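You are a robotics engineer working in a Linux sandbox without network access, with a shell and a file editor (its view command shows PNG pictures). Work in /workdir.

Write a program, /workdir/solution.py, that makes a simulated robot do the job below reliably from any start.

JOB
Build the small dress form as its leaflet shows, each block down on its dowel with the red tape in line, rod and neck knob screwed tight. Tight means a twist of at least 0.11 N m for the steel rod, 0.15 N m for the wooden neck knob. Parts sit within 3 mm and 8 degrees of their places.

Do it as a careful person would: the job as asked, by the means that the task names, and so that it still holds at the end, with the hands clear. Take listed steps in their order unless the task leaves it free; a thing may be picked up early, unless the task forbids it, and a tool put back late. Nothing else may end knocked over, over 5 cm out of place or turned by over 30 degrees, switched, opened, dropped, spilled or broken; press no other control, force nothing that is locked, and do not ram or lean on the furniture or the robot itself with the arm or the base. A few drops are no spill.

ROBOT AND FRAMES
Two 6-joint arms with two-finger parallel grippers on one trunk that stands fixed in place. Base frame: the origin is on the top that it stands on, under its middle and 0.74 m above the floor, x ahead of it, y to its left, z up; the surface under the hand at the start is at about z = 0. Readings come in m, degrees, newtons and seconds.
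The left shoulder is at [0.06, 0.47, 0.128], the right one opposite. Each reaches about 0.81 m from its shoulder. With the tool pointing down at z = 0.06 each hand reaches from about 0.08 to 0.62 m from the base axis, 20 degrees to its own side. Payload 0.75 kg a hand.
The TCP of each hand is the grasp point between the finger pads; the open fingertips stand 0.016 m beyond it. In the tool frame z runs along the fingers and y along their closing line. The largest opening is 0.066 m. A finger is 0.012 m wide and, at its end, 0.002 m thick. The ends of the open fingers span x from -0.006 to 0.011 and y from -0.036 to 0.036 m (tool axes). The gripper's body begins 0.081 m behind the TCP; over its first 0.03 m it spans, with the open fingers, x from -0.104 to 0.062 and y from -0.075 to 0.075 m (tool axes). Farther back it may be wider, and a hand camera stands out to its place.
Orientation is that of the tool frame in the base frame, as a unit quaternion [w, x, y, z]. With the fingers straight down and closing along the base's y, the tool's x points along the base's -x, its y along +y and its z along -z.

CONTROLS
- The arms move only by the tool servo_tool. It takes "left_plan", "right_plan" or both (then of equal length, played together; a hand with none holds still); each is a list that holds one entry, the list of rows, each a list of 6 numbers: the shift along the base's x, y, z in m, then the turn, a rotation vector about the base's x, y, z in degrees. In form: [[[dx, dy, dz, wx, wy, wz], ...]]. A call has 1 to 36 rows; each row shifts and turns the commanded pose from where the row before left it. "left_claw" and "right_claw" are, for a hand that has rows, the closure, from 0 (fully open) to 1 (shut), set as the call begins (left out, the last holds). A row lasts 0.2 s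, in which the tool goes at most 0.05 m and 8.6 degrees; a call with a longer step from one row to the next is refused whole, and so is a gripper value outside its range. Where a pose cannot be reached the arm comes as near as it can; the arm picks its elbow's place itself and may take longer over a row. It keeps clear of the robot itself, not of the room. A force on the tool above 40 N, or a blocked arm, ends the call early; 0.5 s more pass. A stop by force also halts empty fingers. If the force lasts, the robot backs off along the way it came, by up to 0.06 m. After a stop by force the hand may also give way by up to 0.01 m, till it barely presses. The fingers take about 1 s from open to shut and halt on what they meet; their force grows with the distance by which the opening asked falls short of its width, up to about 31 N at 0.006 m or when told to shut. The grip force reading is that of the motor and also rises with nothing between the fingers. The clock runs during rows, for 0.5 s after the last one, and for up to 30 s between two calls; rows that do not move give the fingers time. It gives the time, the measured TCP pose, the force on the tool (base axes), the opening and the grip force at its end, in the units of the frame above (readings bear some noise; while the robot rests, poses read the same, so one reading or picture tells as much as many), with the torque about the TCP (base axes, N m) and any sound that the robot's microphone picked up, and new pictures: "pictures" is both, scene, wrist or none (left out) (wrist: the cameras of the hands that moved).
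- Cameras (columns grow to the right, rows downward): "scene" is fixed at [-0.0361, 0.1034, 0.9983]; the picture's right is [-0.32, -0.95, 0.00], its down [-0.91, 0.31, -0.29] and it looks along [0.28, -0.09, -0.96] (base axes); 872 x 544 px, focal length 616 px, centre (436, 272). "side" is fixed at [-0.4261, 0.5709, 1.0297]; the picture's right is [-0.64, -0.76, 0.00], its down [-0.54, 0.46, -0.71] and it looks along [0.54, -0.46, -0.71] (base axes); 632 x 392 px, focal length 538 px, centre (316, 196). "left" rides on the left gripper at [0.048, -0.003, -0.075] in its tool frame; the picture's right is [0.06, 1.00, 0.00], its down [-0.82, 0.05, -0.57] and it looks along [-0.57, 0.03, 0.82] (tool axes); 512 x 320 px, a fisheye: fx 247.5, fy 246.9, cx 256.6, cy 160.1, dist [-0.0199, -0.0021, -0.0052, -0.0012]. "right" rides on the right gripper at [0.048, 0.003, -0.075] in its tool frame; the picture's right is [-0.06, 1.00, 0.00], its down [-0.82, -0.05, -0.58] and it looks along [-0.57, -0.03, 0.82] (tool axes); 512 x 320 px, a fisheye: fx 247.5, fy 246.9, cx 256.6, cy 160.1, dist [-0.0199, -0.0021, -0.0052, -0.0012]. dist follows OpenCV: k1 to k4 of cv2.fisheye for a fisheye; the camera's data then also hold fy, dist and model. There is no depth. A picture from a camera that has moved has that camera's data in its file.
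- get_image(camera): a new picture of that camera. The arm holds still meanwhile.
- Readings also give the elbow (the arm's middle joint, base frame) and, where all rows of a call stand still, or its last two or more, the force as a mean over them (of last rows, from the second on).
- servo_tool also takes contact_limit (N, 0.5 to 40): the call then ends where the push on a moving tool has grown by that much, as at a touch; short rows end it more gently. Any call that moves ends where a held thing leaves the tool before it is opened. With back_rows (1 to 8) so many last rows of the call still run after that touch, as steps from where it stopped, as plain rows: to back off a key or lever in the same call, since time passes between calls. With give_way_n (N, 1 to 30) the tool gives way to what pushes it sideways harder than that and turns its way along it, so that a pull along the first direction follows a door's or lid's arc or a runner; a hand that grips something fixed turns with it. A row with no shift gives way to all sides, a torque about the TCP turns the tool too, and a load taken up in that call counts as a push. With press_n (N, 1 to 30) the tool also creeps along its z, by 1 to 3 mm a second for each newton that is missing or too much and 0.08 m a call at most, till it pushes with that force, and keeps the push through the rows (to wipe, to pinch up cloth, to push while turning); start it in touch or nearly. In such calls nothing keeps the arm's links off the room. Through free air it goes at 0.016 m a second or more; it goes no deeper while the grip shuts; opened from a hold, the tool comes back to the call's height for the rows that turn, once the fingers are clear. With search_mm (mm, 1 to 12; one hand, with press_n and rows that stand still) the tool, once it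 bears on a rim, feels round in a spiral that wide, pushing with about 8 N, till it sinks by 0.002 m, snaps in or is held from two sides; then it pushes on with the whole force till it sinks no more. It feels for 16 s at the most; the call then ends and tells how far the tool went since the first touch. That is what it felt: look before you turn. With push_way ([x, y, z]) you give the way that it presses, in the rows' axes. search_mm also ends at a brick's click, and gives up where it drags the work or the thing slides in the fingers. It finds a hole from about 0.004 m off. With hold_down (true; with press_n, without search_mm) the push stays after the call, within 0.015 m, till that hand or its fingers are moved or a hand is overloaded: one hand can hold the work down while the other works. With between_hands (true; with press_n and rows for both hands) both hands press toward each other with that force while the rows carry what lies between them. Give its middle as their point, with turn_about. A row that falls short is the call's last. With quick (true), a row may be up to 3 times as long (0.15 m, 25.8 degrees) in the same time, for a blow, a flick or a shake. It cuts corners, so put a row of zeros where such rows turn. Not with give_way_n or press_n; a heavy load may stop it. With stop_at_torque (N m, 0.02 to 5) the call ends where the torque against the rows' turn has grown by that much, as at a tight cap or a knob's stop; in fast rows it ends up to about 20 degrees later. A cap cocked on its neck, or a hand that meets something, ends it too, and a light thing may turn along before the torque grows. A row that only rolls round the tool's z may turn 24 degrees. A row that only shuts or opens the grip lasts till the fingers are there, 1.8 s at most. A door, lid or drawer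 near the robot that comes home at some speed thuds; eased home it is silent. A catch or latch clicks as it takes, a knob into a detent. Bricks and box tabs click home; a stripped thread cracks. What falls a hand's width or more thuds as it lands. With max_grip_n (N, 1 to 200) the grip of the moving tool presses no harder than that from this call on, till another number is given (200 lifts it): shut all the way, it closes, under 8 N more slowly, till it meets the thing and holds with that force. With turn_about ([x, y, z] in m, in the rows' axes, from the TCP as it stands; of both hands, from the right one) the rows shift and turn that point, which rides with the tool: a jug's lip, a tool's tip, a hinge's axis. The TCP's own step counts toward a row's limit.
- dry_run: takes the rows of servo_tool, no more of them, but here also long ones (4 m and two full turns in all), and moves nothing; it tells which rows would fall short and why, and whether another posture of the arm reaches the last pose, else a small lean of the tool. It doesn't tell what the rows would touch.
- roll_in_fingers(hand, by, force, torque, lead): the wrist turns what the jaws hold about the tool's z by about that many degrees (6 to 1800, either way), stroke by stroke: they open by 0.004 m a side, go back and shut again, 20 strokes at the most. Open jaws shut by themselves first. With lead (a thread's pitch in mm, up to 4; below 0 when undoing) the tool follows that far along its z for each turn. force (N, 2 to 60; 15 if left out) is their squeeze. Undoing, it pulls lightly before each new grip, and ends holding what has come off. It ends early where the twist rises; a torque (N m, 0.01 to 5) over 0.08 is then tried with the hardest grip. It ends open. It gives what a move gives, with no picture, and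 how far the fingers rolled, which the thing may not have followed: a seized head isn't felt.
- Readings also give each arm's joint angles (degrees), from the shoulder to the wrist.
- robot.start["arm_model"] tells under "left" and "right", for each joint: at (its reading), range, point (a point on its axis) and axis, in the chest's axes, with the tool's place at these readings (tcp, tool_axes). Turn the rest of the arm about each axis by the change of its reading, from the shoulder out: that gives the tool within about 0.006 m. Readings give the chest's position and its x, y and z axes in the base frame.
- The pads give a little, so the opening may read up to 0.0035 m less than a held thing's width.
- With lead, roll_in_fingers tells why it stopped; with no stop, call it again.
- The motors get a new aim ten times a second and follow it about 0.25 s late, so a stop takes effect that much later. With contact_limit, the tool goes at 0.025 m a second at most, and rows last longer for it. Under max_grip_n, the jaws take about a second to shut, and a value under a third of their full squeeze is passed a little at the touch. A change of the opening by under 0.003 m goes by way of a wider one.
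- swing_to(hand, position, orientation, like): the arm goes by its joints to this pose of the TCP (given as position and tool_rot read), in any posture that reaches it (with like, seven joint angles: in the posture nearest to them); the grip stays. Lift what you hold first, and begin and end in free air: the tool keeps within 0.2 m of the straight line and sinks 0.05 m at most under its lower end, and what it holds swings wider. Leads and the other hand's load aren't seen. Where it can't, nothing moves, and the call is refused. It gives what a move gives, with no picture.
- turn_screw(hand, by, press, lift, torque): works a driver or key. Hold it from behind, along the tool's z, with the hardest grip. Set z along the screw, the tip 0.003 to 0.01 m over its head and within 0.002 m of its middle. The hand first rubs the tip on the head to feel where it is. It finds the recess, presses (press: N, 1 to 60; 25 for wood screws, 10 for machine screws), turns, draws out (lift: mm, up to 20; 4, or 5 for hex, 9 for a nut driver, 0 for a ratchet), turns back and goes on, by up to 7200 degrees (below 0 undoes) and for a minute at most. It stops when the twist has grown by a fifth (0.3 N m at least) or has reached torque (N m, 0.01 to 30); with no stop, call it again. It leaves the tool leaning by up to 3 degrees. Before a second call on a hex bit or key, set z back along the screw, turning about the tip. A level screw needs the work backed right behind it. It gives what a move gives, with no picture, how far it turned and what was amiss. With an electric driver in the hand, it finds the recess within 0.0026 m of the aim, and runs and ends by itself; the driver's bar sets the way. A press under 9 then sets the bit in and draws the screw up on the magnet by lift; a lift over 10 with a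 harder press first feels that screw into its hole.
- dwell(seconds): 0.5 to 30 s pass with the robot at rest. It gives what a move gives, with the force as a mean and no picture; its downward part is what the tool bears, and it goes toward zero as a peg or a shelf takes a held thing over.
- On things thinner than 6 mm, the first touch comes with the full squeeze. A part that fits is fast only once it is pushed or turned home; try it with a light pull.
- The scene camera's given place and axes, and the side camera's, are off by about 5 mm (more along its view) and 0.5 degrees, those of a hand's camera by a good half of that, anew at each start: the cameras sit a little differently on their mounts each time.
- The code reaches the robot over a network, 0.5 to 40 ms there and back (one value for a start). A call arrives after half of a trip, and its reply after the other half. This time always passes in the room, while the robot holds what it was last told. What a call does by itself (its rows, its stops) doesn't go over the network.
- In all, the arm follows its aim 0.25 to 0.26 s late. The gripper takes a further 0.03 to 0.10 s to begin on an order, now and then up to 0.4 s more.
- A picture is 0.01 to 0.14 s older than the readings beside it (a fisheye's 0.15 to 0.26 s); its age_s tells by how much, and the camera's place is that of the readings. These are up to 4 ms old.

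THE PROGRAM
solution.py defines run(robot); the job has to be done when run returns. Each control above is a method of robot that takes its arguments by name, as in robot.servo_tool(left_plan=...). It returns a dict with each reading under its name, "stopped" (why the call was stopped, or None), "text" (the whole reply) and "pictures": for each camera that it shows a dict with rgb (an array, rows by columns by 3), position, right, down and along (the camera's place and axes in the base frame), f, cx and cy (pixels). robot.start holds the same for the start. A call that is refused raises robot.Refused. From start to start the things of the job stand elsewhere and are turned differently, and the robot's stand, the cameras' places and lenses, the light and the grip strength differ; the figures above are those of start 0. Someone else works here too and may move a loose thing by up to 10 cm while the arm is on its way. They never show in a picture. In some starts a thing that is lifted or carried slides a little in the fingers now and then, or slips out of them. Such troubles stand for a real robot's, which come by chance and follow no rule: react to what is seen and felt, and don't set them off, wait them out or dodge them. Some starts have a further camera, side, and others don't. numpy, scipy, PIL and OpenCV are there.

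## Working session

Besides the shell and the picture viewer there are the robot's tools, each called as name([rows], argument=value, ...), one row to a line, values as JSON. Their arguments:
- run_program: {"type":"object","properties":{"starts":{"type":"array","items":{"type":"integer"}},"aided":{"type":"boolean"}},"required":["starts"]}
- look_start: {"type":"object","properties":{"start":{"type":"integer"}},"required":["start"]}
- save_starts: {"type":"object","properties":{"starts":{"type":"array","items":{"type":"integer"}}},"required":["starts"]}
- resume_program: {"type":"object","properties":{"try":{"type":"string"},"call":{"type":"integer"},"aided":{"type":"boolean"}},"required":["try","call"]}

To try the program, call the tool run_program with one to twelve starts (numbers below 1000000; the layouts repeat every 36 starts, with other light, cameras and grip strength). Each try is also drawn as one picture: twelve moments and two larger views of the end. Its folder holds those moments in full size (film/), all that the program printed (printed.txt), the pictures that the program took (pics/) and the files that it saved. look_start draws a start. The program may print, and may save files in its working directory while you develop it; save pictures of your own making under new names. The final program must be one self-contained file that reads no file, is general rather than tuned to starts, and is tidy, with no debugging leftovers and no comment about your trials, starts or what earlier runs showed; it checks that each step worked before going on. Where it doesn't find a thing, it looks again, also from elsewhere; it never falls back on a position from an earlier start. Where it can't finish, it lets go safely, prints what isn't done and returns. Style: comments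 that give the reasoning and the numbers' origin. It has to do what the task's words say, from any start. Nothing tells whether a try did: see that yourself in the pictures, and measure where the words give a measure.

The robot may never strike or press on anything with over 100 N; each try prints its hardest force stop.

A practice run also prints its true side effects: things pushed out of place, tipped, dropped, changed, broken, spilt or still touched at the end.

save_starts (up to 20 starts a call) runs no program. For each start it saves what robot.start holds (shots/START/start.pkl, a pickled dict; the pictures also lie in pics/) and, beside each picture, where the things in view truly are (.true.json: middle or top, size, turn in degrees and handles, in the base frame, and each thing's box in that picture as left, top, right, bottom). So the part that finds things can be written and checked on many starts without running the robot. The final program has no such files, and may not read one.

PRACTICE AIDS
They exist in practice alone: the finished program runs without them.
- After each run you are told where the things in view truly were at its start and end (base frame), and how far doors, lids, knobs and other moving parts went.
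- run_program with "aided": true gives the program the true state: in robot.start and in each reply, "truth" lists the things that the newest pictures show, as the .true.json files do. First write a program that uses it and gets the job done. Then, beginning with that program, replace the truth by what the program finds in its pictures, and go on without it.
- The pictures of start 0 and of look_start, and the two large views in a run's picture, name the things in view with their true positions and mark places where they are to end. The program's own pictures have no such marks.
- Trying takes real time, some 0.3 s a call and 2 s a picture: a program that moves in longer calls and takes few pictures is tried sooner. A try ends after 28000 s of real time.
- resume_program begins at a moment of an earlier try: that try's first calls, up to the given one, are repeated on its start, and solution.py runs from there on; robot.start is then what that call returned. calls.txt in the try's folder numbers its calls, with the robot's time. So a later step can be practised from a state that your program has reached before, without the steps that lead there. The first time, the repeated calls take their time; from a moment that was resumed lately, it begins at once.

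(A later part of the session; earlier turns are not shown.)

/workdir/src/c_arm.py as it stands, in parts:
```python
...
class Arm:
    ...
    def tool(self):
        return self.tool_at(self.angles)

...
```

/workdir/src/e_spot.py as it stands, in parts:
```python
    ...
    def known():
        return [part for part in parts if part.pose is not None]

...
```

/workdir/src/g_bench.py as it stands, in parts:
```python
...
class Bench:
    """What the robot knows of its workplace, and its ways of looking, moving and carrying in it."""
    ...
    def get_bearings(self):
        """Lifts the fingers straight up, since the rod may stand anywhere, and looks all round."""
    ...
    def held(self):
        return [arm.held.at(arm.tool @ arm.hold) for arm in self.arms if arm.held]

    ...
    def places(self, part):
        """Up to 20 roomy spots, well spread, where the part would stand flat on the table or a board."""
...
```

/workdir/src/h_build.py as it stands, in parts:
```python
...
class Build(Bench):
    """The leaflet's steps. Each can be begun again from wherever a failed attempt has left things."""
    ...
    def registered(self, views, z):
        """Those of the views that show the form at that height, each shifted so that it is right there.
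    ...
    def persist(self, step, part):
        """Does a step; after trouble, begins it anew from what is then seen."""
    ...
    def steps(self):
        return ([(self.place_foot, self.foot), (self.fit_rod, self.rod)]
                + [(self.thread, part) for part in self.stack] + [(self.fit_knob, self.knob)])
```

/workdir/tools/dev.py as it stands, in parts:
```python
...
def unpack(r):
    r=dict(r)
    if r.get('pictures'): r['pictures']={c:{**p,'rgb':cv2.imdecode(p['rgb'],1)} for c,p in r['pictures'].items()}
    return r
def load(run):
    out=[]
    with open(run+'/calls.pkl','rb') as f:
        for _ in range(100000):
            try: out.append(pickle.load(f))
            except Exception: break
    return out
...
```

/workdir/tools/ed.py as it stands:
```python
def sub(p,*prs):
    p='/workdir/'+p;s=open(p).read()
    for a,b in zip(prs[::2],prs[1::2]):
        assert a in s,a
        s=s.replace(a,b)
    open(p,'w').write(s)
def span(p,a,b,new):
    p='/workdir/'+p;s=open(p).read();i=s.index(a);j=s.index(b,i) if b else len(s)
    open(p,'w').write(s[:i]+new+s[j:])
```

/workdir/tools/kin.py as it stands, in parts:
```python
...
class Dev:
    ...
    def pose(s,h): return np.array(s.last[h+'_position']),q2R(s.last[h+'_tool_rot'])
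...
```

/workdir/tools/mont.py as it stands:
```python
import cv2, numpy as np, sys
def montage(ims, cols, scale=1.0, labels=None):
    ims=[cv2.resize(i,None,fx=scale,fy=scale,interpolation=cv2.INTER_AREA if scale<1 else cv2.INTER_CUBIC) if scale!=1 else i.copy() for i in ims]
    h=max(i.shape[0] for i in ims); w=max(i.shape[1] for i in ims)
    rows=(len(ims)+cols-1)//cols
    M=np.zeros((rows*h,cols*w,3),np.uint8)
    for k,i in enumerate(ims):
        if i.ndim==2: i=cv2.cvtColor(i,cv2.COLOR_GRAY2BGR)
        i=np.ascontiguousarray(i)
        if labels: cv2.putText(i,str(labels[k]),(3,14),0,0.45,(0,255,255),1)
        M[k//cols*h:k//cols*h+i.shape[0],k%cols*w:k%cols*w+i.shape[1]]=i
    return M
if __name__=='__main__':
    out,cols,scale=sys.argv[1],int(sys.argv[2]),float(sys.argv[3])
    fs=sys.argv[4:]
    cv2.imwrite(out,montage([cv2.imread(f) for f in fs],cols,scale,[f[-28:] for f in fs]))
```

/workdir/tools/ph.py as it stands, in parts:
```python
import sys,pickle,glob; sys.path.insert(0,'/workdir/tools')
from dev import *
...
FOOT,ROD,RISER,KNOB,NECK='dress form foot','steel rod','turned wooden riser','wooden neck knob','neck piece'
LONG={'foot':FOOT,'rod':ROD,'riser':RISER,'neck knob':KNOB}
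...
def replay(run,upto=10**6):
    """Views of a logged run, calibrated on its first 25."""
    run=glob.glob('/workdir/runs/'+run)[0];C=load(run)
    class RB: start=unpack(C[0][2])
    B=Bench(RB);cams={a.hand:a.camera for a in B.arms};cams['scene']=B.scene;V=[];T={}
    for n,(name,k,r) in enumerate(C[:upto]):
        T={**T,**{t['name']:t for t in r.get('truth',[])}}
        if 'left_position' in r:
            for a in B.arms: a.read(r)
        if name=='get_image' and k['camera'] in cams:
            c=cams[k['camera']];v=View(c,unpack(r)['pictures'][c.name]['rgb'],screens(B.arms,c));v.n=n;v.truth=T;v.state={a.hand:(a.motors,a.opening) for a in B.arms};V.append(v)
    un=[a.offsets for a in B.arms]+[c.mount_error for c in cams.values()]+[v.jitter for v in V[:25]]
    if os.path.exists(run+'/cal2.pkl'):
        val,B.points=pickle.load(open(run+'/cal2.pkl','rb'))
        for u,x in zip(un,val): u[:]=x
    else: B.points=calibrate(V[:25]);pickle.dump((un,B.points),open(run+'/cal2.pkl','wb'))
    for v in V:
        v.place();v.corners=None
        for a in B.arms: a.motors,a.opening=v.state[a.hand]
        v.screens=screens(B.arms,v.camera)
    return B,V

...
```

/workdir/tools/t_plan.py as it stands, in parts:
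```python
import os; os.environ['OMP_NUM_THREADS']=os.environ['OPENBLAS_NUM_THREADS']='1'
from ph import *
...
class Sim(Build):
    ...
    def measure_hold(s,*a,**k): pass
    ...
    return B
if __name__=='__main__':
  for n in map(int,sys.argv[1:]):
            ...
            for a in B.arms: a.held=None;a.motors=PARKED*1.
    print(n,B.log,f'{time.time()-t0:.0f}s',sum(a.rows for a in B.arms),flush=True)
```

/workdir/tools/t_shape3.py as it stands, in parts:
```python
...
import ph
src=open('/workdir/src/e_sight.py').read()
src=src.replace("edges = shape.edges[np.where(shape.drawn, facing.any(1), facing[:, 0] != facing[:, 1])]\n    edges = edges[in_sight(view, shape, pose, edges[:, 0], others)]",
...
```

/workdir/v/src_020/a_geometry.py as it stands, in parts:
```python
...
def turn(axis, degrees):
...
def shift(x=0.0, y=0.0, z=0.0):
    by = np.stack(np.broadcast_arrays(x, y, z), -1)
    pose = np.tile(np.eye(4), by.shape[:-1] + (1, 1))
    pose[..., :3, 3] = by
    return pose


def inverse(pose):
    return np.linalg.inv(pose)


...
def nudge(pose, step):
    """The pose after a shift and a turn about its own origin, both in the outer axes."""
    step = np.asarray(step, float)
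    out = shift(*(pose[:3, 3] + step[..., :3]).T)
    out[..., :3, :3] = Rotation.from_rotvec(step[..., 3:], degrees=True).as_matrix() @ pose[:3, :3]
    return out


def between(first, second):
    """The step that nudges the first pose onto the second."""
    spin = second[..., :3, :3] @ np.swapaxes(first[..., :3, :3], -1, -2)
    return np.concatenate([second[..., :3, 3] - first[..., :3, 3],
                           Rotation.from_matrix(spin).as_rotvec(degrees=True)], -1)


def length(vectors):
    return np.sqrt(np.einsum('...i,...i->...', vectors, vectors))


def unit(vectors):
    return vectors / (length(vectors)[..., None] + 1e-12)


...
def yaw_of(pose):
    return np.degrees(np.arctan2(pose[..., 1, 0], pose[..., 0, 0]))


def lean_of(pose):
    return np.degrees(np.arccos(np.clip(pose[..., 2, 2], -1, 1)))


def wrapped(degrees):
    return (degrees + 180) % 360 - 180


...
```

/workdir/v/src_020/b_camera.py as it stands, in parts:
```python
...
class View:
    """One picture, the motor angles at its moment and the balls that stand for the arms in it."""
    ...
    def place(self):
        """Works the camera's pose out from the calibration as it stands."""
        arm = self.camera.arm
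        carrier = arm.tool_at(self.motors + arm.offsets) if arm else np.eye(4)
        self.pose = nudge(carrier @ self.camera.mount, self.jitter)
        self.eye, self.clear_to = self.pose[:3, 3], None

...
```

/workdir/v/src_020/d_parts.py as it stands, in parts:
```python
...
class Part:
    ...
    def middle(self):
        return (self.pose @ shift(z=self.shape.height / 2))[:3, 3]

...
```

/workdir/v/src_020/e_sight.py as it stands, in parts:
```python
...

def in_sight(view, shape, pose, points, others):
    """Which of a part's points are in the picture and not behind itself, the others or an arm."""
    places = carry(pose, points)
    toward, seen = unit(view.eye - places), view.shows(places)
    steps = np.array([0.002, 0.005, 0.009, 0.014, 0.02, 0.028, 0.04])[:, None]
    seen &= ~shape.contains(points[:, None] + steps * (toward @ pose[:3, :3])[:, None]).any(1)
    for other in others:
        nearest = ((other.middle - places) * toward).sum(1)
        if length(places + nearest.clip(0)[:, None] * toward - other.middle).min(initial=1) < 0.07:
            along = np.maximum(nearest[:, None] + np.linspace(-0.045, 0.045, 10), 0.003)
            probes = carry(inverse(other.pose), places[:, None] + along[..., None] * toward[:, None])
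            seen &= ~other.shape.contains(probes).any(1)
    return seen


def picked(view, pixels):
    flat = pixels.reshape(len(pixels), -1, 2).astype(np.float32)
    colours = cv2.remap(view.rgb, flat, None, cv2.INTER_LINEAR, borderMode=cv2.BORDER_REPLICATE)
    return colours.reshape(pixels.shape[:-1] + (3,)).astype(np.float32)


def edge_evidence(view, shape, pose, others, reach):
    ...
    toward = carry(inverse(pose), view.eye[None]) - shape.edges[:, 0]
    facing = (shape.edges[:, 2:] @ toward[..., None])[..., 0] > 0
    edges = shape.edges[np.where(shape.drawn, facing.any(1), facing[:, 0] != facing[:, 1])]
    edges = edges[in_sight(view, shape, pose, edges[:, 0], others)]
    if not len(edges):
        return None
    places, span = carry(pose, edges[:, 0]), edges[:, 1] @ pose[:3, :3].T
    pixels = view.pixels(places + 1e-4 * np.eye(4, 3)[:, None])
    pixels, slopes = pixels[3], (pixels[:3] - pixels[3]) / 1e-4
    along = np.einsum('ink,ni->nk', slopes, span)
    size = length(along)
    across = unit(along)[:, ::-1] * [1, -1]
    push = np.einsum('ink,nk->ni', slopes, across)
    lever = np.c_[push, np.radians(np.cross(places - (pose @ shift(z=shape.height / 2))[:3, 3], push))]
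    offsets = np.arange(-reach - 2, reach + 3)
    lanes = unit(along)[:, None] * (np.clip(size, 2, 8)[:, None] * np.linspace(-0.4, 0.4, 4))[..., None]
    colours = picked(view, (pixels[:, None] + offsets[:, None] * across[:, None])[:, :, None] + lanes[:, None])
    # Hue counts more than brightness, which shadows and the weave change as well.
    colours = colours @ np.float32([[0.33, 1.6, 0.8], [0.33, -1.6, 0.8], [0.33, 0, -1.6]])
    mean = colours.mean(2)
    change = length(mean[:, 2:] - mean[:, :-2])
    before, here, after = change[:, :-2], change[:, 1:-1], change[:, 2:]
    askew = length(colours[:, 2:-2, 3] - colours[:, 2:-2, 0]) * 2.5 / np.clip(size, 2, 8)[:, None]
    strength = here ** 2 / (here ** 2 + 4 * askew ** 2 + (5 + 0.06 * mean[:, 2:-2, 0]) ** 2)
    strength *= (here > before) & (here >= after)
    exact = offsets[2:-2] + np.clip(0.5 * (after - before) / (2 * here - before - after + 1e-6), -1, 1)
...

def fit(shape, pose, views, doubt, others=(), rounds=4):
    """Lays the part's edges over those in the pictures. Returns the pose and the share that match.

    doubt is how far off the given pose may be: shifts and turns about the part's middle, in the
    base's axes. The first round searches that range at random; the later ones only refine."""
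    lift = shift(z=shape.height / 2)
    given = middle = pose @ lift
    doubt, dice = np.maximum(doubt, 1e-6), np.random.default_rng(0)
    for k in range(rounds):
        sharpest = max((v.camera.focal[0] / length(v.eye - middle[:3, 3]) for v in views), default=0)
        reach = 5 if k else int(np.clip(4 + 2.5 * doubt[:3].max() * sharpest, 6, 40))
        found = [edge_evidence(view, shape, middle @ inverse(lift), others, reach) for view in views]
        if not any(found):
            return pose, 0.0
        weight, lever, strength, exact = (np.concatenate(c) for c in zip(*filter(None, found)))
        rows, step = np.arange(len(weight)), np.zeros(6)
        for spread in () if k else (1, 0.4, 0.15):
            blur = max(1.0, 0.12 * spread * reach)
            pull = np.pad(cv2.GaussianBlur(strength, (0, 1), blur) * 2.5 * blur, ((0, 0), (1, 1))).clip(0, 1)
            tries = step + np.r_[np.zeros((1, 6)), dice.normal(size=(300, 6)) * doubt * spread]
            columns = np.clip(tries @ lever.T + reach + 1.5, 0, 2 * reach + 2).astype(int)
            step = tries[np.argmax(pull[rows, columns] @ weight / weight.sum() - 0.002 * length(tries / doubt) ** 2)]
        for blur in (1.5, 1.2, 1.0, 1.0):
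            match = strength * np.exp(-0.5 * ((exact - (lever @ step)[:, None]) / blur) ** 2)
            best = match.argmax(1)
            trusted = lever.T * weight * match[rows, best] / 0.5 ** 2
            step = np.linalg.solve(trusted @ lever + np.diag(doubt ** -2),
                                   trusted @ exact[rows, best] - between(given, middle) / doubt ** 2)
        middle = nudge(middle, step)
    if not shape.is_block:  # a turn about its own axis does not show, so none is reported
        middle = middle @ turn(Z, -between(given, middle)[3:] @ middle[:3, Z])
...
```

View /workdir/runs/022_start46/film.png

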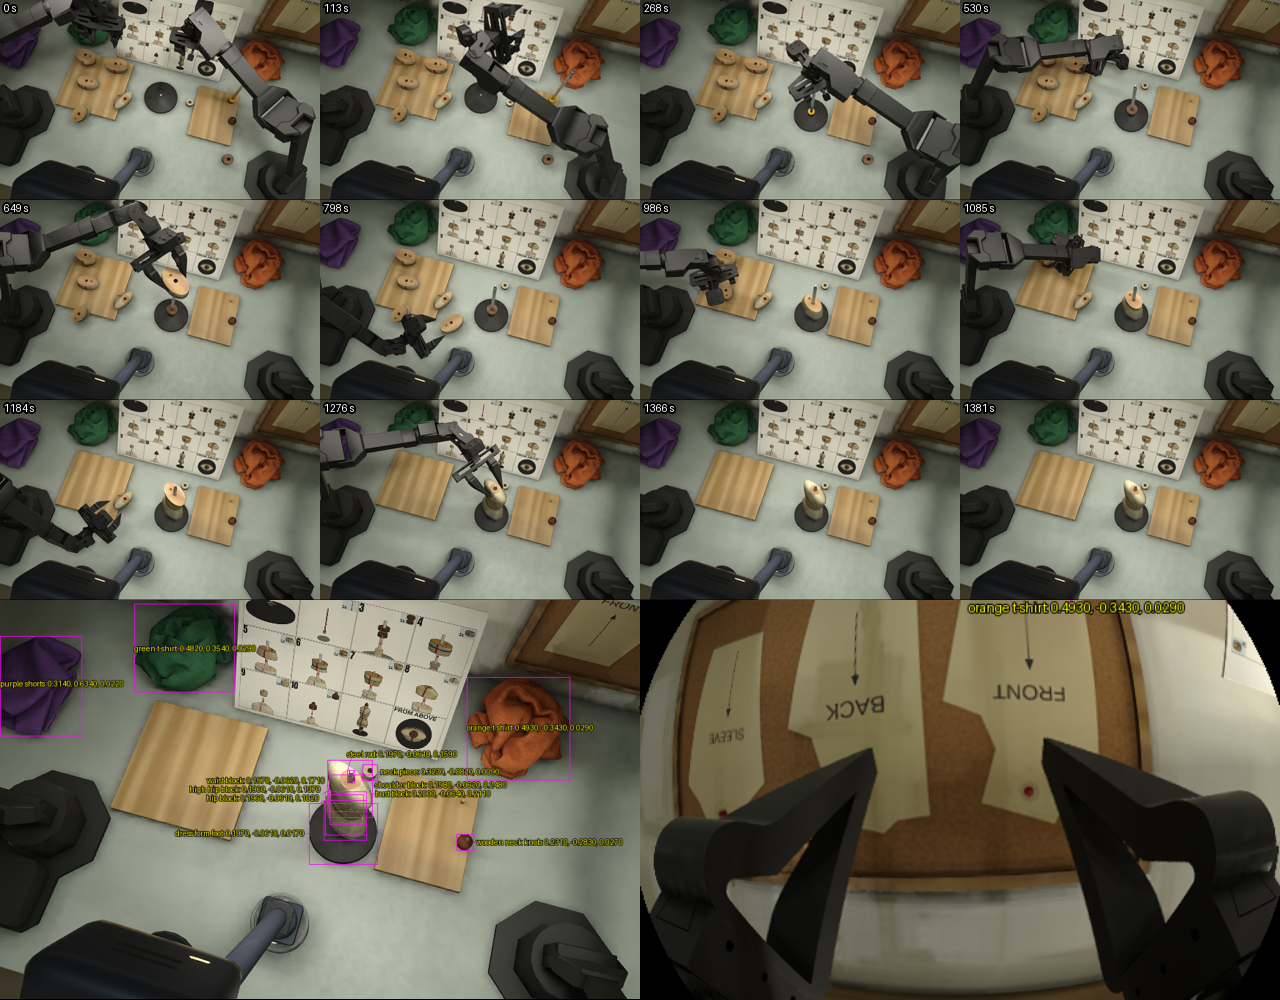

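```bash
cd /workdir; ls runs/022_start46 | grep snap | tr '\n' ' '; python3 -c "
import cv2,numpy as np,glob
fs=sorted(glob.glob('runs/022_start46/snap*hip*'))[1:4]+sorted(glob.glob('runs/022_start46/snap*bust*'))[:1]
ims=[cv2.imread(f) for f in fs];w=max(i.shape[1] for i in ims)
cv2.imwrite('v/a.png',np.vstack([np.pad(i,((0,0),(0,w-i.shape[1]),(0,0))) for i in ims]))"; grep -n "register" runs/022_start46/out.txt | sed -n 20,45p
```

```text
snap0122_rod.jpg snap0287_riser.jpg snap0306_riser.jpg snap0325_hip_bl.jpg snap0390_hip_bl.jpg snap0409_hip_bl.jpg snap0423_hip_bl.jpg snap0441_hip_bl.jpg snap0459_hip_bl.jpg snap0468_hip_bl.jpg snap0500_hip_bl.jpg snap0517_hip_bl.jpg snap0547_high_h.jpg snap0562_high_h.jpg snap0580_waist_.jpg snap0610_waist_.jpg snap0625_waist_.jpg snap0653_bust_b.jpg snap0664_bust_b.jpg snap0681_bust_b.jpg snap0707_should.jpg snap0718_should.jpg snap0734_should.jpg snap0751_should.jpg snap0763_should.jpg 116:      register right 0.63 [0.2 1.7 2.3]
117:      register right 0.43 [2.8 2.2 2. ]
118:      register right 0.63 [0.6 1.7 2.3]
120:      register left 0.25 [ 2.6 -1.9  0.1]
121:      register scene 0.01 [ 0.  -0.4 -0. ]
122:      register right 0.58 [0.4 1.6 1.4]
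123:      register right 0.54 [3.1 0.8 0.9]
124:      register right 0.6 [0.4 1.4 1.1]
127:      register left 0.24 [ 2.8 -1.9 -0.1]
128:      register scene 0.02 [ 0.  -0.1 -0. ]
129:      register right 0.6 [0.4 1.5 1.2]
130:      register right 0.53 [3.3 1.5 1.7]
131:      register right 0.46 [1.4 1.9 1.3]
134:      register left 0.24 [ 2.6 -2.  -0.1]
135:      register scene 0.04 [-0.1  0.4 -0. ]
136:      register right 0.62 [0.4 1.5 1.2]
137:      register right 0.5 [2.9 0.6 1.2]
138:      register right 0.57 [0.5 1.7 0.9]
150:      register left 0.45 [ 3.3 -1.9  0.5]
151:      register scene 0.11 [ 0.  -0.1 -0. ]
152:      register right 0.66 [ 1.8 -0.3  5.1]
153:      register right 0.45 [1.6 1.6 1. ]
159:      register left 0.49 [ 2.9 -0.2  0.2]
160:      register scene 0.87 [-0.9 -0.3  2.3]
161:      register right 0.67 [-0.4 -0.3  1.2]
162:      register right 0.55 [0.5 1.1 2. ]
```

View /workdir/v/a.png

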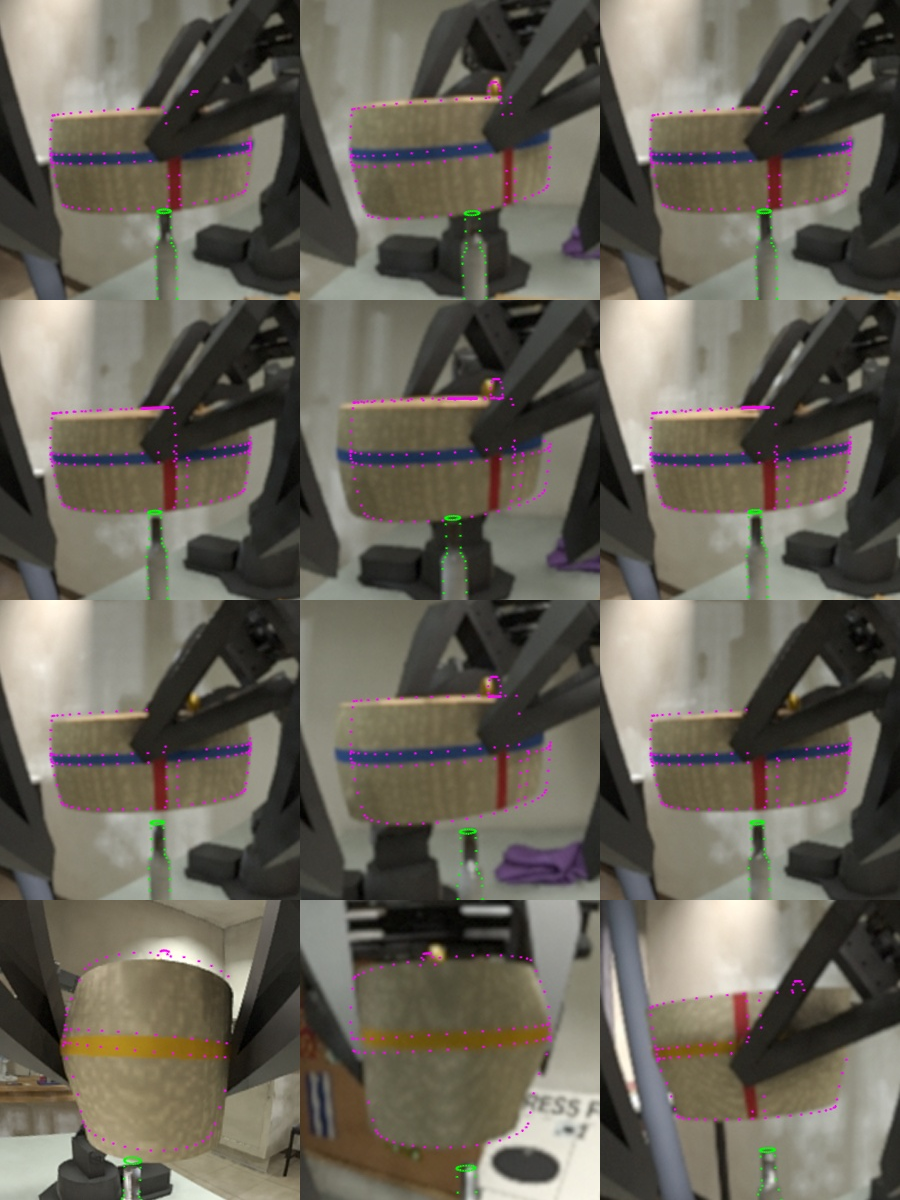

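```bash
cd /workdir; cp -r src v/src_022; mkdir -p v/sights; cat > tools/dump_sights.py <<'E'
import os; os.environ['OMP_NUM_THREADS']=os.environ['OPENBLAS_NUM_THREADS']='1'
import sys; sys.path.insert(0,'/workdir/tools')
from ph import *
import ph,io
class Play:
    class Refused(Exception): pass
    def __init__(s,run):
        s.C=load(glob.glob('/workdir/runs/'+run)[0]);s.start=s.last=unpack(s.C[0][2]);s.k=0;s.T={}
    def __getattr__(s,name):
        if name=='n': raise AttributeError
        def call(**k):
            s.k+=1
            nm,kk,r=s.C[s.k]
            assert nm==name and kk.get('camera')==k.get('camera'),(s.k,nm,name)
            r=unpack(r);s.last=r if 'left_position' in r else s.last;s.T.update({t['name']:t for t in r.get('truth',[])});return r
        return call
def dump(run):
    rb=Play(run);B=Build(rb);out=[];rec={}
    look,sight,pick,mh=Bench.look,Build.sight,Bench.pick,Bench.measure_hold
    def state():
        for x in(B,*B.arms): x.robot=None
        d=pickle.dumps(B)
        for x in(B,*B.arms): x.robot=rb
        return d
    def _look(s,*c):
        V=look(s,*c)
        if 'views' in rec: rec['views']+=[(v.camera.name,cv2.imencode('.png',v.rgb)[1],v.motors,v.screens) for v in V]
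        return V
    def _pick(s,arm,*a):
        pick(s,arm,*a);arm.first=arm.hold
    def _sight(s,arm):
        rec.update(views=[],B=state(),hand=arm.hand)
        try: return sight(s,arm)
        finally:
            out.append({**rec,'T':dict(rb.T),'k':rb.k,'got':arm.hold});rec.clear()
    Bench.look,Build.sight,Bench.pick=_look,_sight,_pick
    try:
        with contextlib.redirect_stdout(io.StringIO()):
            B.get_bearings()
            for f,p in B.steps(): B.persist(f,p)
    except Exception as e: print(run,repr(e))
    Bench.look,Build.sight,Bench.pick=look,sight,pick
    pickle.dump(out,open(f'/workdir/v/sights/{run}.pkl','wb'));print(run,len(out),rb.k,len(rb.C),flush=True)
if __name__=='__main__':
    for r in sys.argv[1:]: dump(r)
E
cd tools; (timeout 560 python3 dump_sights.py 022_start{36,37,39,44} & timeout 560 python3 dump_sights.py 022_start{46,47,50,45}; wait)
```

```text
022_start36 Hopeless('six attempts failed')
022_start36 22 837 838
022_start46 Hopeless('six attempts failed')
022_start46 22 797 798
022_start37 18 847 848
022_start47 IndexError('list index out of range')
022_start47 27 961 960
022_start39 22 896 897
022_start50 IndexError('list index out of range')
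022_start50 28 983 983
022_start44 Hopeless('the riser is nowhere to be seen')
022_start44 5 570 571
022_start45 23 879 880
```

```bash
cd /workdir; cat > tools/t_sight.py <<'E'
import os; os.environ['OMP_NUM_THREADS']=os.environ['OPENBLAS_NUM_THREADS']='1'
import sys; sys.path.insert(0,'/workdir/tools')
from ph import *
import ph,io
def cases(pat='*'):
    for f in sorted(glob.glob(f'/workdir/v/sights/{pat}.pkl')):
        for r in pickle.load(open(f,'rb')): yield f[-6:-4],r
def make(r):
    B=pickle.loads(r['B'])
    class RB: T=r['T']
    B.robot=RB;arm=next(a for a in B.arms if a.hand==r['hand']);cams={a.hand:a.camera for a in B.arms};cams['scene']=B.scene;V=[]
    for name,png,motors,scr in r['views']:
        v=View(cams[name],cv2.imdecode(png,1),scr);v.motors=motors;v.place();V.append(v)
    arm.motors=V[0].motors
    return B,arm,V
def error(B,arm):
    part=arm.held;pose=arm.tool@arm.hold;t=B.robot.T;a,f=t[LONG.get(part.name,part.name)],t[FOOT]
    y=(part.shape.rings[:,3]+part.shape.rings[:,2]).max()+(part.shape.rings[:,3]-part.shape.rings[:,2]).min()
    d=((pose@shift(0,y/2,part.shape.top/2))[:3,3]-B.parts[0].pose[:3,3]-np.subtract(a['centre'],f['centre'])-[0,0,.017])*1e3
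    return np.r_[d,wrapped(yaw_of(pose)-a['yaw'])*part.shape.is_block,lean_of(pose)-a['tilt']]
def old(B,arm,V):
    V=B.registered(V,(arm.tool@arm.hold)[2,3]);B.measure_hold(arm,V)
def evaluate(fn,pat='*',show=True):
    E=[];t0=time.time();bad=0
    for n,r in cases(pat):
        B,arm,V=make(r);z=(arm.tool@arm.hold)[2,3]
        with contextlib.redirect_stdout(io.StringIO()) as f:
            try: note=fn(B,arm,V);ok=1
            except Trouble as e: note=str(e)[-30:];ok=0
        e=error(B,arm);top=z>.29 and arm.held in B.stack
        bad+=1-ok
        if ok: E.append(np.r_[e,top])
        if show and(not ok or np.hypot(*e[:2])>2.3 or abs(e[2])>3 or abs(e[3])>4): print(n,r['k'],arm.held.name[:8],'top' if top else 'low',e,note)
    E=np.array(E)
    for t in(1,0):
        e=E[E[:,5]==t];print('top' if t else 'low',len(e),'rms',np.sqrt((e[:,:5]**2).mean(0)).round(2).tolist(),'xy>2.3:',(np.hypot(e[:,0],e[:,1])>2.3).sum())
    print('fail',bad,f'{time.time()-t0:.0f}s')
if __name__=='__main__': evaluate(old)
E
cd tools; python3 t_sight.py
```

```text
36 439 hip bloc top [-0.5 -1.4 -3.9 -3.2  3.9] None
36 454 hip bloc top [-0.  -1.  -0.8 -6.4  2.8] None
36 523 high hip top [ 0.6 -1.3 -3.2 -0.6  1.1] None
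36 553 high hip low [-0.   0.2 -4.  -2.1  3.3] None
36 639 bust blo low [ 3.1 -0.5  0.8  5.7  1.7] None
36 651 bust blo low [ 3.2 -0.2  2.3  7.3  0.9] None
36 699 shoulder top [  -0.4   -1.5    1.6 -178.1   -0.5] None
36 723 shoulder low [  -0.8   -0.3   -1.2 -179.8    2.2] None
36 735 shoulder low [ -0.6  -1.4  -1.9 177.6  -0.9] None
36 747 shoulder low [ -0.2  -2.2  -1.8 176.   -0.4] None
36 762 shoulder low [ -0.8  -1.2  -1.  178.    0.3] None
36 774 shoulder low [ -0.8  -1.4  -0.9 178.7  -0.6] None
36 786 shoulder low [ -0.4  -0.2   0.3 177.6  -0. ] None
37 141 rod low [ 0.8 -2.4  1.  -0.  -0. ] None
37 538 bust blo low [ 2.8 -0.6 -0.1  1.5 -0.6] None
37 579 shoulder low [ 2.3  0.1 -3.4 -0.6  0.6] None
37 668 neck kno low [ 1.3 -2.4 -0.9 -0.  -0.7] None
39 475 high hip low [ 0.8 -0.3  4.6 -0.5 -0.3] it in the fingers as it should
39 676 neck pie top [-0.   0.6 -3.1 -0.   9.7] None
39 688 neck pie top [-0.6 -0.5 -3.4 -0.   2.5] None
45 466 high hip low [-0.8 -0.6 -3.3  0.9  2.6] None
45 660 neck pie top [-2.5 -1.3 -2.4 -0.   4.9] None
45 671 neck pie top [-4.  -7.7 -2.8 -0.   1.9] None
45 713 neck kno low [-1.2 -2.2 -1.6 -0.   2.2] None
46 122 rod low [ 6.8  1.2 -0.6 -0.   0.6] None
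46 390 hip bloc top [ 2.1 -2.4  2.5  1.   3.4] None
46 409 hip bloc top [ 4.4 -4.8 -0.2  0.  -1.7] None
46 423 hip bloc top [ 6.5 -5.   1.7  7.4 -0.9] None
46 441 hip bloc top [ 2.1 -1.9  1.9  0.8 -0.4] None
46 459 hip bloc top [ 6.7 -4.7  0.9  8.  -2.2] None
46 547 high hip top [ 3.5 -1.1 -2.3  0.1  2.9] None
46 653 bust blo top [ 9.1  0.1 -5.4  5.  -2.8] it in the fingers as it should
46 751 shoulder low [ 3.6  2.  -0.6  3.9 -0.6] None
47 552 bust blo top [ 0.  -1.1 -3.9 -2.3  1. ] None
47 589 bust blo top [ 0.9 -1.9 -3.3 -2.7  3. ] None
47 666 bust blo low [ 1.  -0.9  0.3  4.6  1.6] None
50 306 riser top [ 3.3  0.1 -0.9  0.  -0.7] it in the fingers as it should
50 554 high hip top [-0.3 -0.3 -3.5  2.   0.1] None
50 695 bust blo top [ 1.6 -3.4 -3.4  3.1  1.5] None
top 78 rms [1.6, 1.63, 1.93, 20.26, 2.13] xy>2.3: 9
low 86 rms [1.36, 0.91, 1.42, 47.03, 1.27] xy>2.3: 9
fail 3 37s
```

```bash
cd /workdir/tools; cat > t_s2.py <<'E'
from t_sight import *
def fused(B,arm,V,passes=2,start='hold'):
    part=arm.held;lift=shift(z=part.shape.height/2);z=(arm.tool@arm.hold)[2,3]
    R=B.registered(V,z);note=''
    exp=arm.tool@getattr(arm,start)
    fits=[fit(part.shape,p,V[:1],[.003]*3+[4]*3,B.known(),4) for p in arm.tool@turn(Y,[0,-15,15,-35,35])@getattr(arm,start)]
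    own,sc=max(fits,key=lambda f:f[1]-.003*length(between(exp,f[0])[3:]));note+=f'own {np.round([f[1] for f in fits],2).tolist()} {between(exp,own)*MM}'
    pose=own if sc>.33 else exp
    for k in range(passes):
        W,S,sc=[np.diag(np.array([.004]*3+[4]*3)**-2.)],[np.zeros(6)],[]
        for v in V:
            p,s=fit(part.shape,pose,[v],[.003]*3+[4]*3 if k==0 else [.002]*3+[2]*3,B.known())
            sc.append(f"{v.camera.name[0]}{'*' if v in R else ''}{s:.2f}")
            if s<.33: continue
            to=(pose@lift)[:3,3]-v.eye;u=unit(to);al=np.outer(u,u);ac=np.eye(3)-al;px=length(to)/v.camera.focal[0]
            lat=np.hypot(.5*px,.0004) if v in R else .003
            w=np.zeros((6,6));w[:3,:3]=ac/lat**2+al/.005**2;w[3:,3:]=(al+ac/9)/np.hypot(1,1000*px)**2
            W.append(w*s);S.append(between(pose@lift,p@lift))
        W,S=np.array(W),np.array(S);g=np.ones(len(W))
        for _ in range(5):
            step=np.linalg.solve(np.einsum('n,nij->ij',g,W),np.einsum('n,nij,nj->i',g,W,S))
            chi=np.einsum('ni,nij,nj->n',S-step,W,S-step);g=1/(1+chi/9)
        pose=nudge(pose@lift,step)@inverse(lift)
    arm.hold=inverse(arm.tool)@pose
    return note+' '+' '.join(sc)+f' chi {chi[1:]}'
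if __name__=='__main__': evaluate(fused)
E
python3 t_s2.py | sed 's/  */ /g'
```

```text
36 454 hip bloc top [ 1.2 -0.8 -0.4 -10.2 1. ] own [0.33, 0.28, 0.25, 0.16, 0.13] [ 2.2 6.7 6.6 3.5 2.8 -7.7] r0.39 s0.42 l*0.61 l*0.49 l*0.61 chi [ 0.4 0.7 0.7 21.2 1.8]
36 471 hip bloc low [ 2.1 1.7 0.7 -1.9 0.6] own [0.4, 0.2, 0.27, 0.22, 0.22] [ 3.1 -1.8 2.3 -4.4 0. 0.1] r*0.45 s*0.58 l*0.52 l*0.62 chi [13.4 3.4 3.4 4.3]
36 553 high hip low [-0.3 0.3 -4.6 1.7 0.6] own [0.5, 0.4, 0.22, 0.19, 0.15] [ 1.8 -0.7 -3.7 -3. -2.2 0.9] r*0.50 s*0.59 l*0.48 l*0.47 chi [1. 1. 1.4 0.8]
36 639 bust blo low [ 2.7 0.3 0.5 -1.7 0.2] own [0.37, 0.28, 0.22, 0.2, 0.13] [ -1.6 3.1 0.2 4.4 -0.6 -12.5] l*0.40 s0.63 r*0.62 r*0.62 chi [12.1 0.2 1.9 5.1]
36 651 bust blo low [ 2.3 -0.2 1. -0.5 -0.3] own [0.38, 0.24, 0.23, 0.23, 0.2] [-1.5 -0.5 -2.6 3. 2. -5.4] l*0.42 s0.55 r*0.62 r*0.63 chi [7.8 0.2 2.4 8.3]
36 699 shoulder top [ 0.1 0.2 1. 177.7 -1. ] own [0.54, 0.55, 0.27, 0.29, 0.13] [ 3.5 -3. -1.9 -2. -1.2 -1.2] l0.46 s*0.54 r*0.59 r*0.57 chi [0.5 2.3 0.8 1.6]
36 723 shoulder low [ -1. -0.6 -0.5 -178.6 -0.8] own [0.39, 0.35, 0.31, 0.24, 0.19] [-4.3 3.1 -3.5 2.5 1.4 1. ] l0.37 s0.52 r*0.57 r*0.60 r*0.67 chi [0.3 0.3 1.6 8. 1.9]
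36 735 shoulder low [ -1.3 -2.4 -2.1 -179.3 -0.7] own [0.51, 0.27, 0.39, 0.21, 0.12] [-2.6 -0.4 -0.7 0.6 -2. 3.2] l0.43 s*0.47 r*0.60 r*0.58 chi [0.8 0.3 0.7 0.5]
36 747 shoulder low [ -0.1 -2.2 -1.6 179.7 -1.3] own [0.55, 0.29, 0.44, 0.17, 0.12] [ 2.6 0.6 -0.1 1.2 -1.6 4. ] l*0.53 s*0.40 r*0.62 r*0.60 chi [3.6 0.4 1.2 1.7]
36 762 shoulder low [ -1.3 -1.9 -1.1 -179.4 0.2] own [0.59, 0.28, 0.4, 0.21, 0.16] [ 0.8 -0.8 -0.7 -0.1 0.3 3. ] l0.52 s0.49 r*0.66 r*0.61 r*0.61 chi [0.8 0.3 0.5 1.2 1. ]
36 774 shoulder low [ -1.2 -4.1 -1.6 -175.4 -0.2] own [0.57, 0.32, 0.37, 0.27, 0.13] [-0. -1.2 -1.7 1.3 -0.7 6.4] l*0.55 s*0.50 r*0.61 r*0.60 chi [1.3 1.6 3.4 1.2]
36 786 shoulder low [ -0.3 -0.7 -0.2 178.6 -0.7] own [0.51, 0.36, 0.45, 0.17, 0.14] [-0.1 1.6 1.8 2.4 -1.2 2.7] l*0.53 s0.54 r*0.58 r*0.62 chi [6.8 0.1 1.6 6. ]
37 141 rod low [ 2.1 -1.3 -1.3 -0. 0.2] own [0.65, 0.26, 0.27, 0.17, 0.2] [ 0.2 0.5 -1.3 0.3 -0.1 -0. ] r*0.65 s*0.00 l*0.67 l*0.68 chi [0.5 2. 1.6]
37 430 high hip low [-0.3 -0.4 -3.3 -2.3 -0.1] own [0.6, 0.25, 0.42, 0.16, 0.14] [ 0.3 1. 2.2 -1.5 0.1 0.5] l*0.60 s*0.74 r*0.46 r*0.46 chi [31.3 0.9 0.9 3.7]
37 496 waist bl low [-0.8 1.1 -3. -1.3 0. ] own [0.6, 0.36, 0.35, 0.2, 0.17] [-0.1 0.9 -1.5 1.6 0.4 0. ] l*0.60 s*0.77 r*0.61 r*0.66 chi [4.7 3.1 0.9 2.3]
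37 538 bust blo low [ 2.6 -0.2 -1.6 -0.6 -0.4] own [0.37, 0.27, 0.17, 0.2, 0.15] [ 0.9 -0.7 -4.3 4.8 -3.1 -3.1] l*0.48 s*0.73 r*0.55 r*0.54 chi [2.2 1.1 5.7 1. ]
37 668 neck kno low [ 1.1 -2.1 -1. -0. -0.1] own [0.72, 0.44, 0.71, 0.39, 0.36] [-1.6 -1.5 -0.7 0.1 0.1 0. ] r*0.72 s0.00 l*0.53 l*0.61 chi [0.8 0.6 1.6]
39 688 neck pie top [-1.3 -0.3 -3.2 -0. 0.6] own [0.71, 0.72, 0.36, 0.22, 0.26] [-0.7 2.3 -0.3 5.3 4.2 -0.7] r*0.70 s*0.65 l*0.70 l*0.60 chi [4.3 0. 0.7 9.8]
44 118 rod low [-1.5 -1.6 -9.3 -0. -0.5] own [0.56, 0.19, 0.28, 0.2, 0.23] [-1. -0.9 -4.5 0.3 0.7 0. ] r*0.56 s*0.66 l*0.41 l*0.51 chi [0.6 3.4 5.1 0.5]
45 466 high hip low [-0.9 -1.3 -3.1 0.4 -0.6] own [0.71, 0.27, 0.23, 0.23, 0.1] [ 0.2 0.8 -1.2 0.3 0.7 -0.5] l*0.71 s*0.63 r*0.56 r*0.54 chi [12. 0.2 16. 0.7]
45 531 waist bl low [-1. -1. -3.4 -2.2 1. ] own [0.61, 0.29, 0.33, 0.22, 0.18] [-1.4 -1.4 -1.5 -0.5 -0. -2.6] l*0.61 s*0.63 r*0.62 r*0.64 chi [17.6 0.2 1.4 2.7]
46 122 rod low [ 3.8 0.2 -1. -0. -0.5] own [0.57, 0.24, 0.23, 0.16, 0.23] [-0.1 -1.7 -2. 0.1 -0.2 0. ] r*0.60 s*0.67 l*0.71 l*0.68 chi [3.8 1.1 8.9 5.7]
46 441 hip bloc top [ 3.4 -1.8 1.9 8. -0.8] own [0.4, 0.23, 0.19, 0.15, 0.15] [-0.4 1.6 -2.6 0.5 0. 5.2] l0.42 s0.35 r*0.51 r*0.46 r*0.50 chi [1.3 1.3 1.5 4. 1.1]
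46 459 hip bloc top [ 2.6 -1.3 0.8 0.7 0.6] own [0.36, 0.2, 0.19, 0.13, 0.15] [-1.8 4.7 -1.9 5. 2.6 -3.3] l0.33 s0.75 r*0.61 r*0.58 r*0.61 chi [0.9 0.2 1.4 0.6 0.9]
46 500 hip bloc top [ 1. -1.6 -3.1 -0.2 -0.4] own [0.49, 0.29, 0.15, 0.16, 0.13] [-3.6 1.3 -1.1 0.4 -0.4 0.4] l*0.49 s0.79 r*0.75 r*0.45 chi [ 1.9 0.3 2.2 18.4]
46 751 shoulder low [ 2.5 0.5 0.3 1. -1.2] own [0.72, 0.41, 0.3, 0.25, 0.12] [ 0.1 0.7 0.2 0.4 -3.4 -1.4] l*0.61 s*0.66 r*0.61 r*0.67 chi [69.7 4.8 0.6 6.3]
47 143 rod low [-2.3 -1.4 0.3 -0. -0.4] own [0.61, 0.18, 0.24, 0.15, 0.21] [-1.1 -0.5 1.5 -0.5 0.6 -0. ] r*0.61 s*0.51 l*0.76 l*0.76 chi [ 0.9 0.3 6.3 12.6]
47 451 high hip low [-0.6 -0.8 -3.1 -1.1 -0.7] own [0.49, 0.39, 0.23, 0.21, 0.15] [-0.1 0.8 -0.2 -0.1 0.8 0.4] l*0.49 s*0.64 r*0.55 r*0.38 chi [0.8 1.9 0.7 4. ]
47 552 bust blo top [ 0.2 -1.4 -4.2 -2.2 0.2] own [0.48, 0.25, 0.23, 0.25, 0.21] [ 1.9 1.9 -1.1 2.2 -1.5 -3.6] l*0.47 s0.73 r*0.55 r*0.63 chi [ 0.7 0.4 2.5 18.1]
50 430 hip bloc top [ 1.8 -0.6 -3.1 -0.3 0.2] own [0.42, 0.2, 0.27, 0.21, 0.16] [-1.1 3.5 1.2 2.1 0.2 -3.5] l0.44 s0.81 r*0.61 r*0.48 r*0.51 chi [ 0.4 3.7 42.4 1.7 0.6]
50 554 high hip top [-1.1 -0.3 -3.2 -1.1 -0.5] own [0.61, 0.37, 0.39, 0.17, 0.11] [ 2.3 -1.1 1.6 -0.3 0.4 -0. ] r0.66 s0.76 l*0.58 l*0.56 l*0.57 chi [ 2.1 1.4 5.8 1.3 12.5]
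50 695 bust blo top [ 1.5 -0.4 -4.2 -0.1 -0.5] own [0.4, 0.21, 0.22, 0.19, 0.18] [-3.7 -0.8 -1. -1.1 -0.4 6.5] l*0.46 s0.71 r*0.69 r*0.61 chi [ 2.3 0.6 0.3 50.3]
50 709 bust blo top [-0.2 2.1 -7.6 0.2 2.7] own [0.44, 0.23, 0.2, 0.16, 0.15] [-1.5 0.9 -0.6 3.4 1.2 2.7] l*0.43 s0.72 r*0.37 r*0.32 chi [ 2.8 1.5 14.5]
50 721 bust blo top [ 1.1 -0.4 -3.1 0. -0.1] own [0.45, 0.26, 0.26, 0.19, 0.15] [ 0.4 0.8 -1.5 3. -0.6 1.5] l*0.46 s0.73 r*0.59 r*0.59 chi [1. 0.8 3.1 2.6]
top 80 rms [0.97, 0.81, 2.03, 19.93, 0.73] xy>2.3: 2
low 87 rms [1.13, 0.96, 1.8, 46.89, 0.67] xy>2.3: 12
fail 0 45s
```

```bash
cd /workdir/tools; ls; ls ../runs | cut -c1-3 | uniq -c | tr '\n' ' '; python3 - <<'E'
from ed import *
sub('src/e_sight.py','''    pixels, slopes = pixels[3], (pixels[:3] - pixels[3]) / 1e-4
''','''    stride = max(1, sharpness(view, places.mean(0)) / FINEST)
    pixels, slopes = pixels[3], (pixels[:3] - pixels[3]) / 1e-4 / stride
''','''    colours = picked(view, (pixels[:, None] + offsets[:, None] * across[:, None])[:, :, None] + lanes[:, None])
''','''    colours = picked(view, pixels[:, None, None] + stride * ((offsets[:, None] * across[:, None])[:, :, None] + lanes[:, None]))
''','''def in_sight(view''','''FINEST = 1600  # pixels a metre; closer pictures are read in strides, as the shapes are no truer than that


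def sharpness(view, point):
    return view.camera.focal[0] / length(view.eye - point)


def in_sight(view''','''        sharpest = max((v.camera.focal[0] / length(v.eye - middle[:3, 3]) for v in views), default=0)
''','''        sharpest = min(FINEST, max((sharpness(view, middle[:3, 3]) for view in views), default=0))
''')
E
sed -i 's/if show and(not ok/if show and abs(e[3])<90 and(not ok/; s/if ok: E.append/if ok and abs(e[3])<90: E.append/; s/abs(e\[2\])>3 or/abs(e[2])>3.5+2*top or/' t_sight.py
python3 t_s2.py | sed 's/  */ /g' | tail -3; python3 t_sight.py | tail -3
```

```text
__pycache__
ba.py
cam.py
col.py
design.py
dev.py
driver.py
dump_sights.py
ed.py
kfit.py
kin.py
last.py
lay.py
lg.sh
mont.py
ph.py
t_base.py
t_cal.py
t_close.py
t_col.py
t_det.py
t_fit.py
t_fric.py
t_map.py
t_mask.py
t_plan.py
t_rise.py
t_s2.py
t_shape.py
t_shape2.py
t_shape3.py
t_sight.py
t_stack.py
t_x.py
      1 003       1 004       1 005       3 006       2 007       1 008       1 009       1 010       1 011       1 012       1 013       1 014       8 015       1 016       3 017       3 018       3 019       5 020       1 021       8 022 top 79 rms [0.93, 0.83, 2.13, 0.66, 0.71] xy>2.3: 3
low 81 rms [1.07, 0.79, 1.78, 1.18, 0.78] xy>2.3: 6
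fail 0 51s
top 79 rms [1.7, 1.4, 1.93, 2.16, 2.06] xy>2.3: 11
low 81 rms [1.37, 0.91, 1.49, 1.39, 1.53] xy>2.3: 8
fail 0 58s
```

```bash
cd /workdir/tools; cat t_det.py; python3 - <<'E'
from ed import *
span('src/e_sight.py','''        rows, step = np.arange(len(weight)), np.zeros(6)''','''        for blur in (1.5''','''        rows = np.arange(len(weight))
        step = np.zeros(6) if k else searched(weight / weight.sum(), lever, strength, doubt)
''')
sub('src/e_sight.py','''def fit(shape''','''def searched(weight, lever, strength, doubt):
    """The step that lays the most edges on colour changes. The best of many random steps are varied
    again and again, by ever less, while the changes are blurred ever less."""
    dice, reach, steps = np.random.default_rng(0), strength.shape[1] // 2, np.zeros((20, 6))
    for blur in np.geomspace(max(1, reach / 8), 1, 5):
        pull = np.pad(cv2.GaussianBlur(strength, (0, 1), blur) * 2.5 * blur, ((0, 0), (1, 1))).clip(0, 1)
        stiffness = np.diag(doubt ** -2) + steps.any() * (lever.T * weight) @ lever / blur ** 2
        scatter = np.linalg.inv(np.linalg.cholesky(stiffness))
        steps = (steps + dice.normal(size=(12, 20, 6)) @ scatter * np.linspace(0, 1.2, 12)[:, None, None]).reshape(-1, 6)
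        columns = np.clip(steps @ lever.T + reach + 1.5, 0, 2 * reach + 2).astype(int)
        merit = pull[np.arange(len(weight)), columns] @ weight - 0.002 * length(steps / doubt) ** 2
        steps = steps[np.argsort(-merit)[:20]]
    return steps[0]


def fit(shape''','''    doubt, dice = np.maximum(doubt, 1e-6), np.random.default_rng(0)
''','''    doubt = np.maximum(doubt, 1e-6)
''')
E
(python3 t_s2.py | sed 's/  */ /g' > ../v/o1.txt & python3 t_sight.py | tail -3; wait; cat ../v/o1.txt)
```

```text
import os; os.environ['OMP_NUM_THREADS']=os.environ['OPENBLAS_NUM_THREADS']='1'
from ph import *
import ph
np.set_printoptions(precision=1)
for n in sys.argv[1:]:
    B,V=replay(n if '_' in n else f'015_start{n}');V=V[:25];T=V[-1].truth;t0=time.time()
    lx=find_leaflet(B.points)
    area=(TABLE_GRID[...,0]<lx+.0)&(length(TABLE_GRID)>.06)&(np.hypot(TABLE_GRID[...,0]-.06,abs(TABLE_GRID[...,1])-.47)>.115)
    pl=top_view(V,.012);bo=find_boards(pl,area);cl=find_clothes(pl,bo)
    find_parts(B.parts,V,area,bo);foot=B.parts[0]
    off=between(true_pose(foot,T),foot.pose)[:3] if foot.pose is not None else np.zeros(3)
    print('==',n,round(time.time()-t0),'s',off*1e3)
    o=[]
    for p in B.parts:
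        t=T[LONG.get(p.name,p.name)];q=p.pose
        if q is None: o.append(p.name+' MISSING');continue
        d=((q@shift(z=p.shape.top/2))[:3,3]-t['centre']-off)*1e3;ot=[x for x in B.parts if x is not p and x.pose is not None];W=best_views(V,p.middle,9)
        o.append(f"{p.name[:6]} {fit(p.shape,q,W,[1e-4]*6,ot,1)[1]:.2f} {d.round().astype(int).tolist()}"+f" y{wrapped(yaw_of(q)-t['yaw']):.0f}"*int(p.shape.is_block)+f" t{lean_of(q):.0f}/{t['tilt']}")
    print('|'.join(o).replace(', ',','))
top 79 rms [1.7, 1.55, 1.86, 2.08, 2.1] xy>2.3: 11
low 81 rms [1.22, 0.84, 1.39, 1.43, 1.61] xy>2.3: 7
fail 0 75s
37 141 rod low [ 2.2 -1.2 -1.3 -0. 0.1] own [0.63, 0.26, 0.25, 0.19, 0.24] [ 0.3 0.6 -0.3 0.3 -0.2 -0. ] r*0.64 s*0.00 l*0.66 l*0.69 chi [0.5 1.3 1.6]
37 430 high hip low [-0.5 -0.4 -3.7 -4. 0.7] own [0.63, 0.34, 0.49, 0.27, 0.18] [-0.8 1. 1.5 -1.4 0.5 -5.4] l*0.60 s*0.75 r*0.44 r*0.46 chi [28.7 0.7 0.6 3.5]
37 538 bust blo low [ 2.4 -0. -0.8 -0.7 -0.4] own [0.61, 0.27, 0.62, 0.34, 0.25] [ 0.1 1.9 -1.4 3.5 -1.3 -6.7] l*0.62 s*0.73 r*0.57 r*0.54 chi [8.4 0.6 7.4 2.1]
37 668 neck kno low [ 1.1 -2.1 -1. -0. -0.2] own [0.72, 0.72, 0.73, 0.43, 0.31] [-1.6 -1.4 -0.7 0.7 0. 0.1] r*0.72 s0.00 l*0.53 l*0.61 chi [1. 0.6 1.8]
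45 713 neck kno low [-0.9 -2.2 -1.1 -0. 0.8] own [0.71, 0.59, 0.69, 0.42, 0.41] [ 1.3 -0.3 3.3 0.7 -0.4 -0. ] r*0.71 s*0.00 l*0.59 l*0.71 chi [0.6 1.1 1. ]
46 122 rod low [ 3.7 -0. -0.2 -0. -0.5] own [0.59, 0.25, 0.23, 0.18, 0.3] [-0. -1.6 -0.5 0. -0. 0. ] r*0.59 s*0.65 l*0.69 l*0.68 chi [2.7 0.9 4.9 7.2]
46 441 hip bloc top [ 2.1 -1.1 1. 1.1 0.3] own [0.6, 0.36, 0.31, 0.29, 0.23] [-0.1 6.1 -4.1 4.7 -1.9 -5.9] l0.59 s0.73 r*0.53 r*0.57 r*0.57 chi [2.1 0.2 1.2 9.6 1.8]
46 459 hip bloc top [ 2.6 -1.3 0.8 0.2 0.3] own [0.6, 0.25, 0.34, 0.25, 0.2] [-0.5 6.7 -2.6 5.8 0.1 -7.2] l0.59 s0.75 r*0.61 r*0.58 r*0.62 chi [3.3 0.2 1.4 0.7 0.8]
46 751 shoulder low [ 2. 1.3 0.3 1. -0.4] own [0.7, 0.4, 0.69, 0.39, 0.21] [ 0.8 1.4 0. 0.2 -4. -0.9] l*0.69 s*0.65 r*0.61 r*0.67 chi [57.8 2.1 1.8 6. ]
47 143 rod low [-2. -1.5 1.3 -0. -0.5] own [0.61, 0.17, 0.24, 0.13, 0.3] [-1.1 -0.5 1.5 -0.5 0.6 -0. ] r*0.61 s*0.51 l*0.72 l*0.75 chi [0.6 0.4 1.4 7. ]
top 79 rms [0.91, 0.81, 1.93, 0.67, 0.69] xy>2.3: 2
low 81 rms [1.06, 0.79, 1.46, 1.23, 0.77] xy>2.3: 7
fail 0 66s
```

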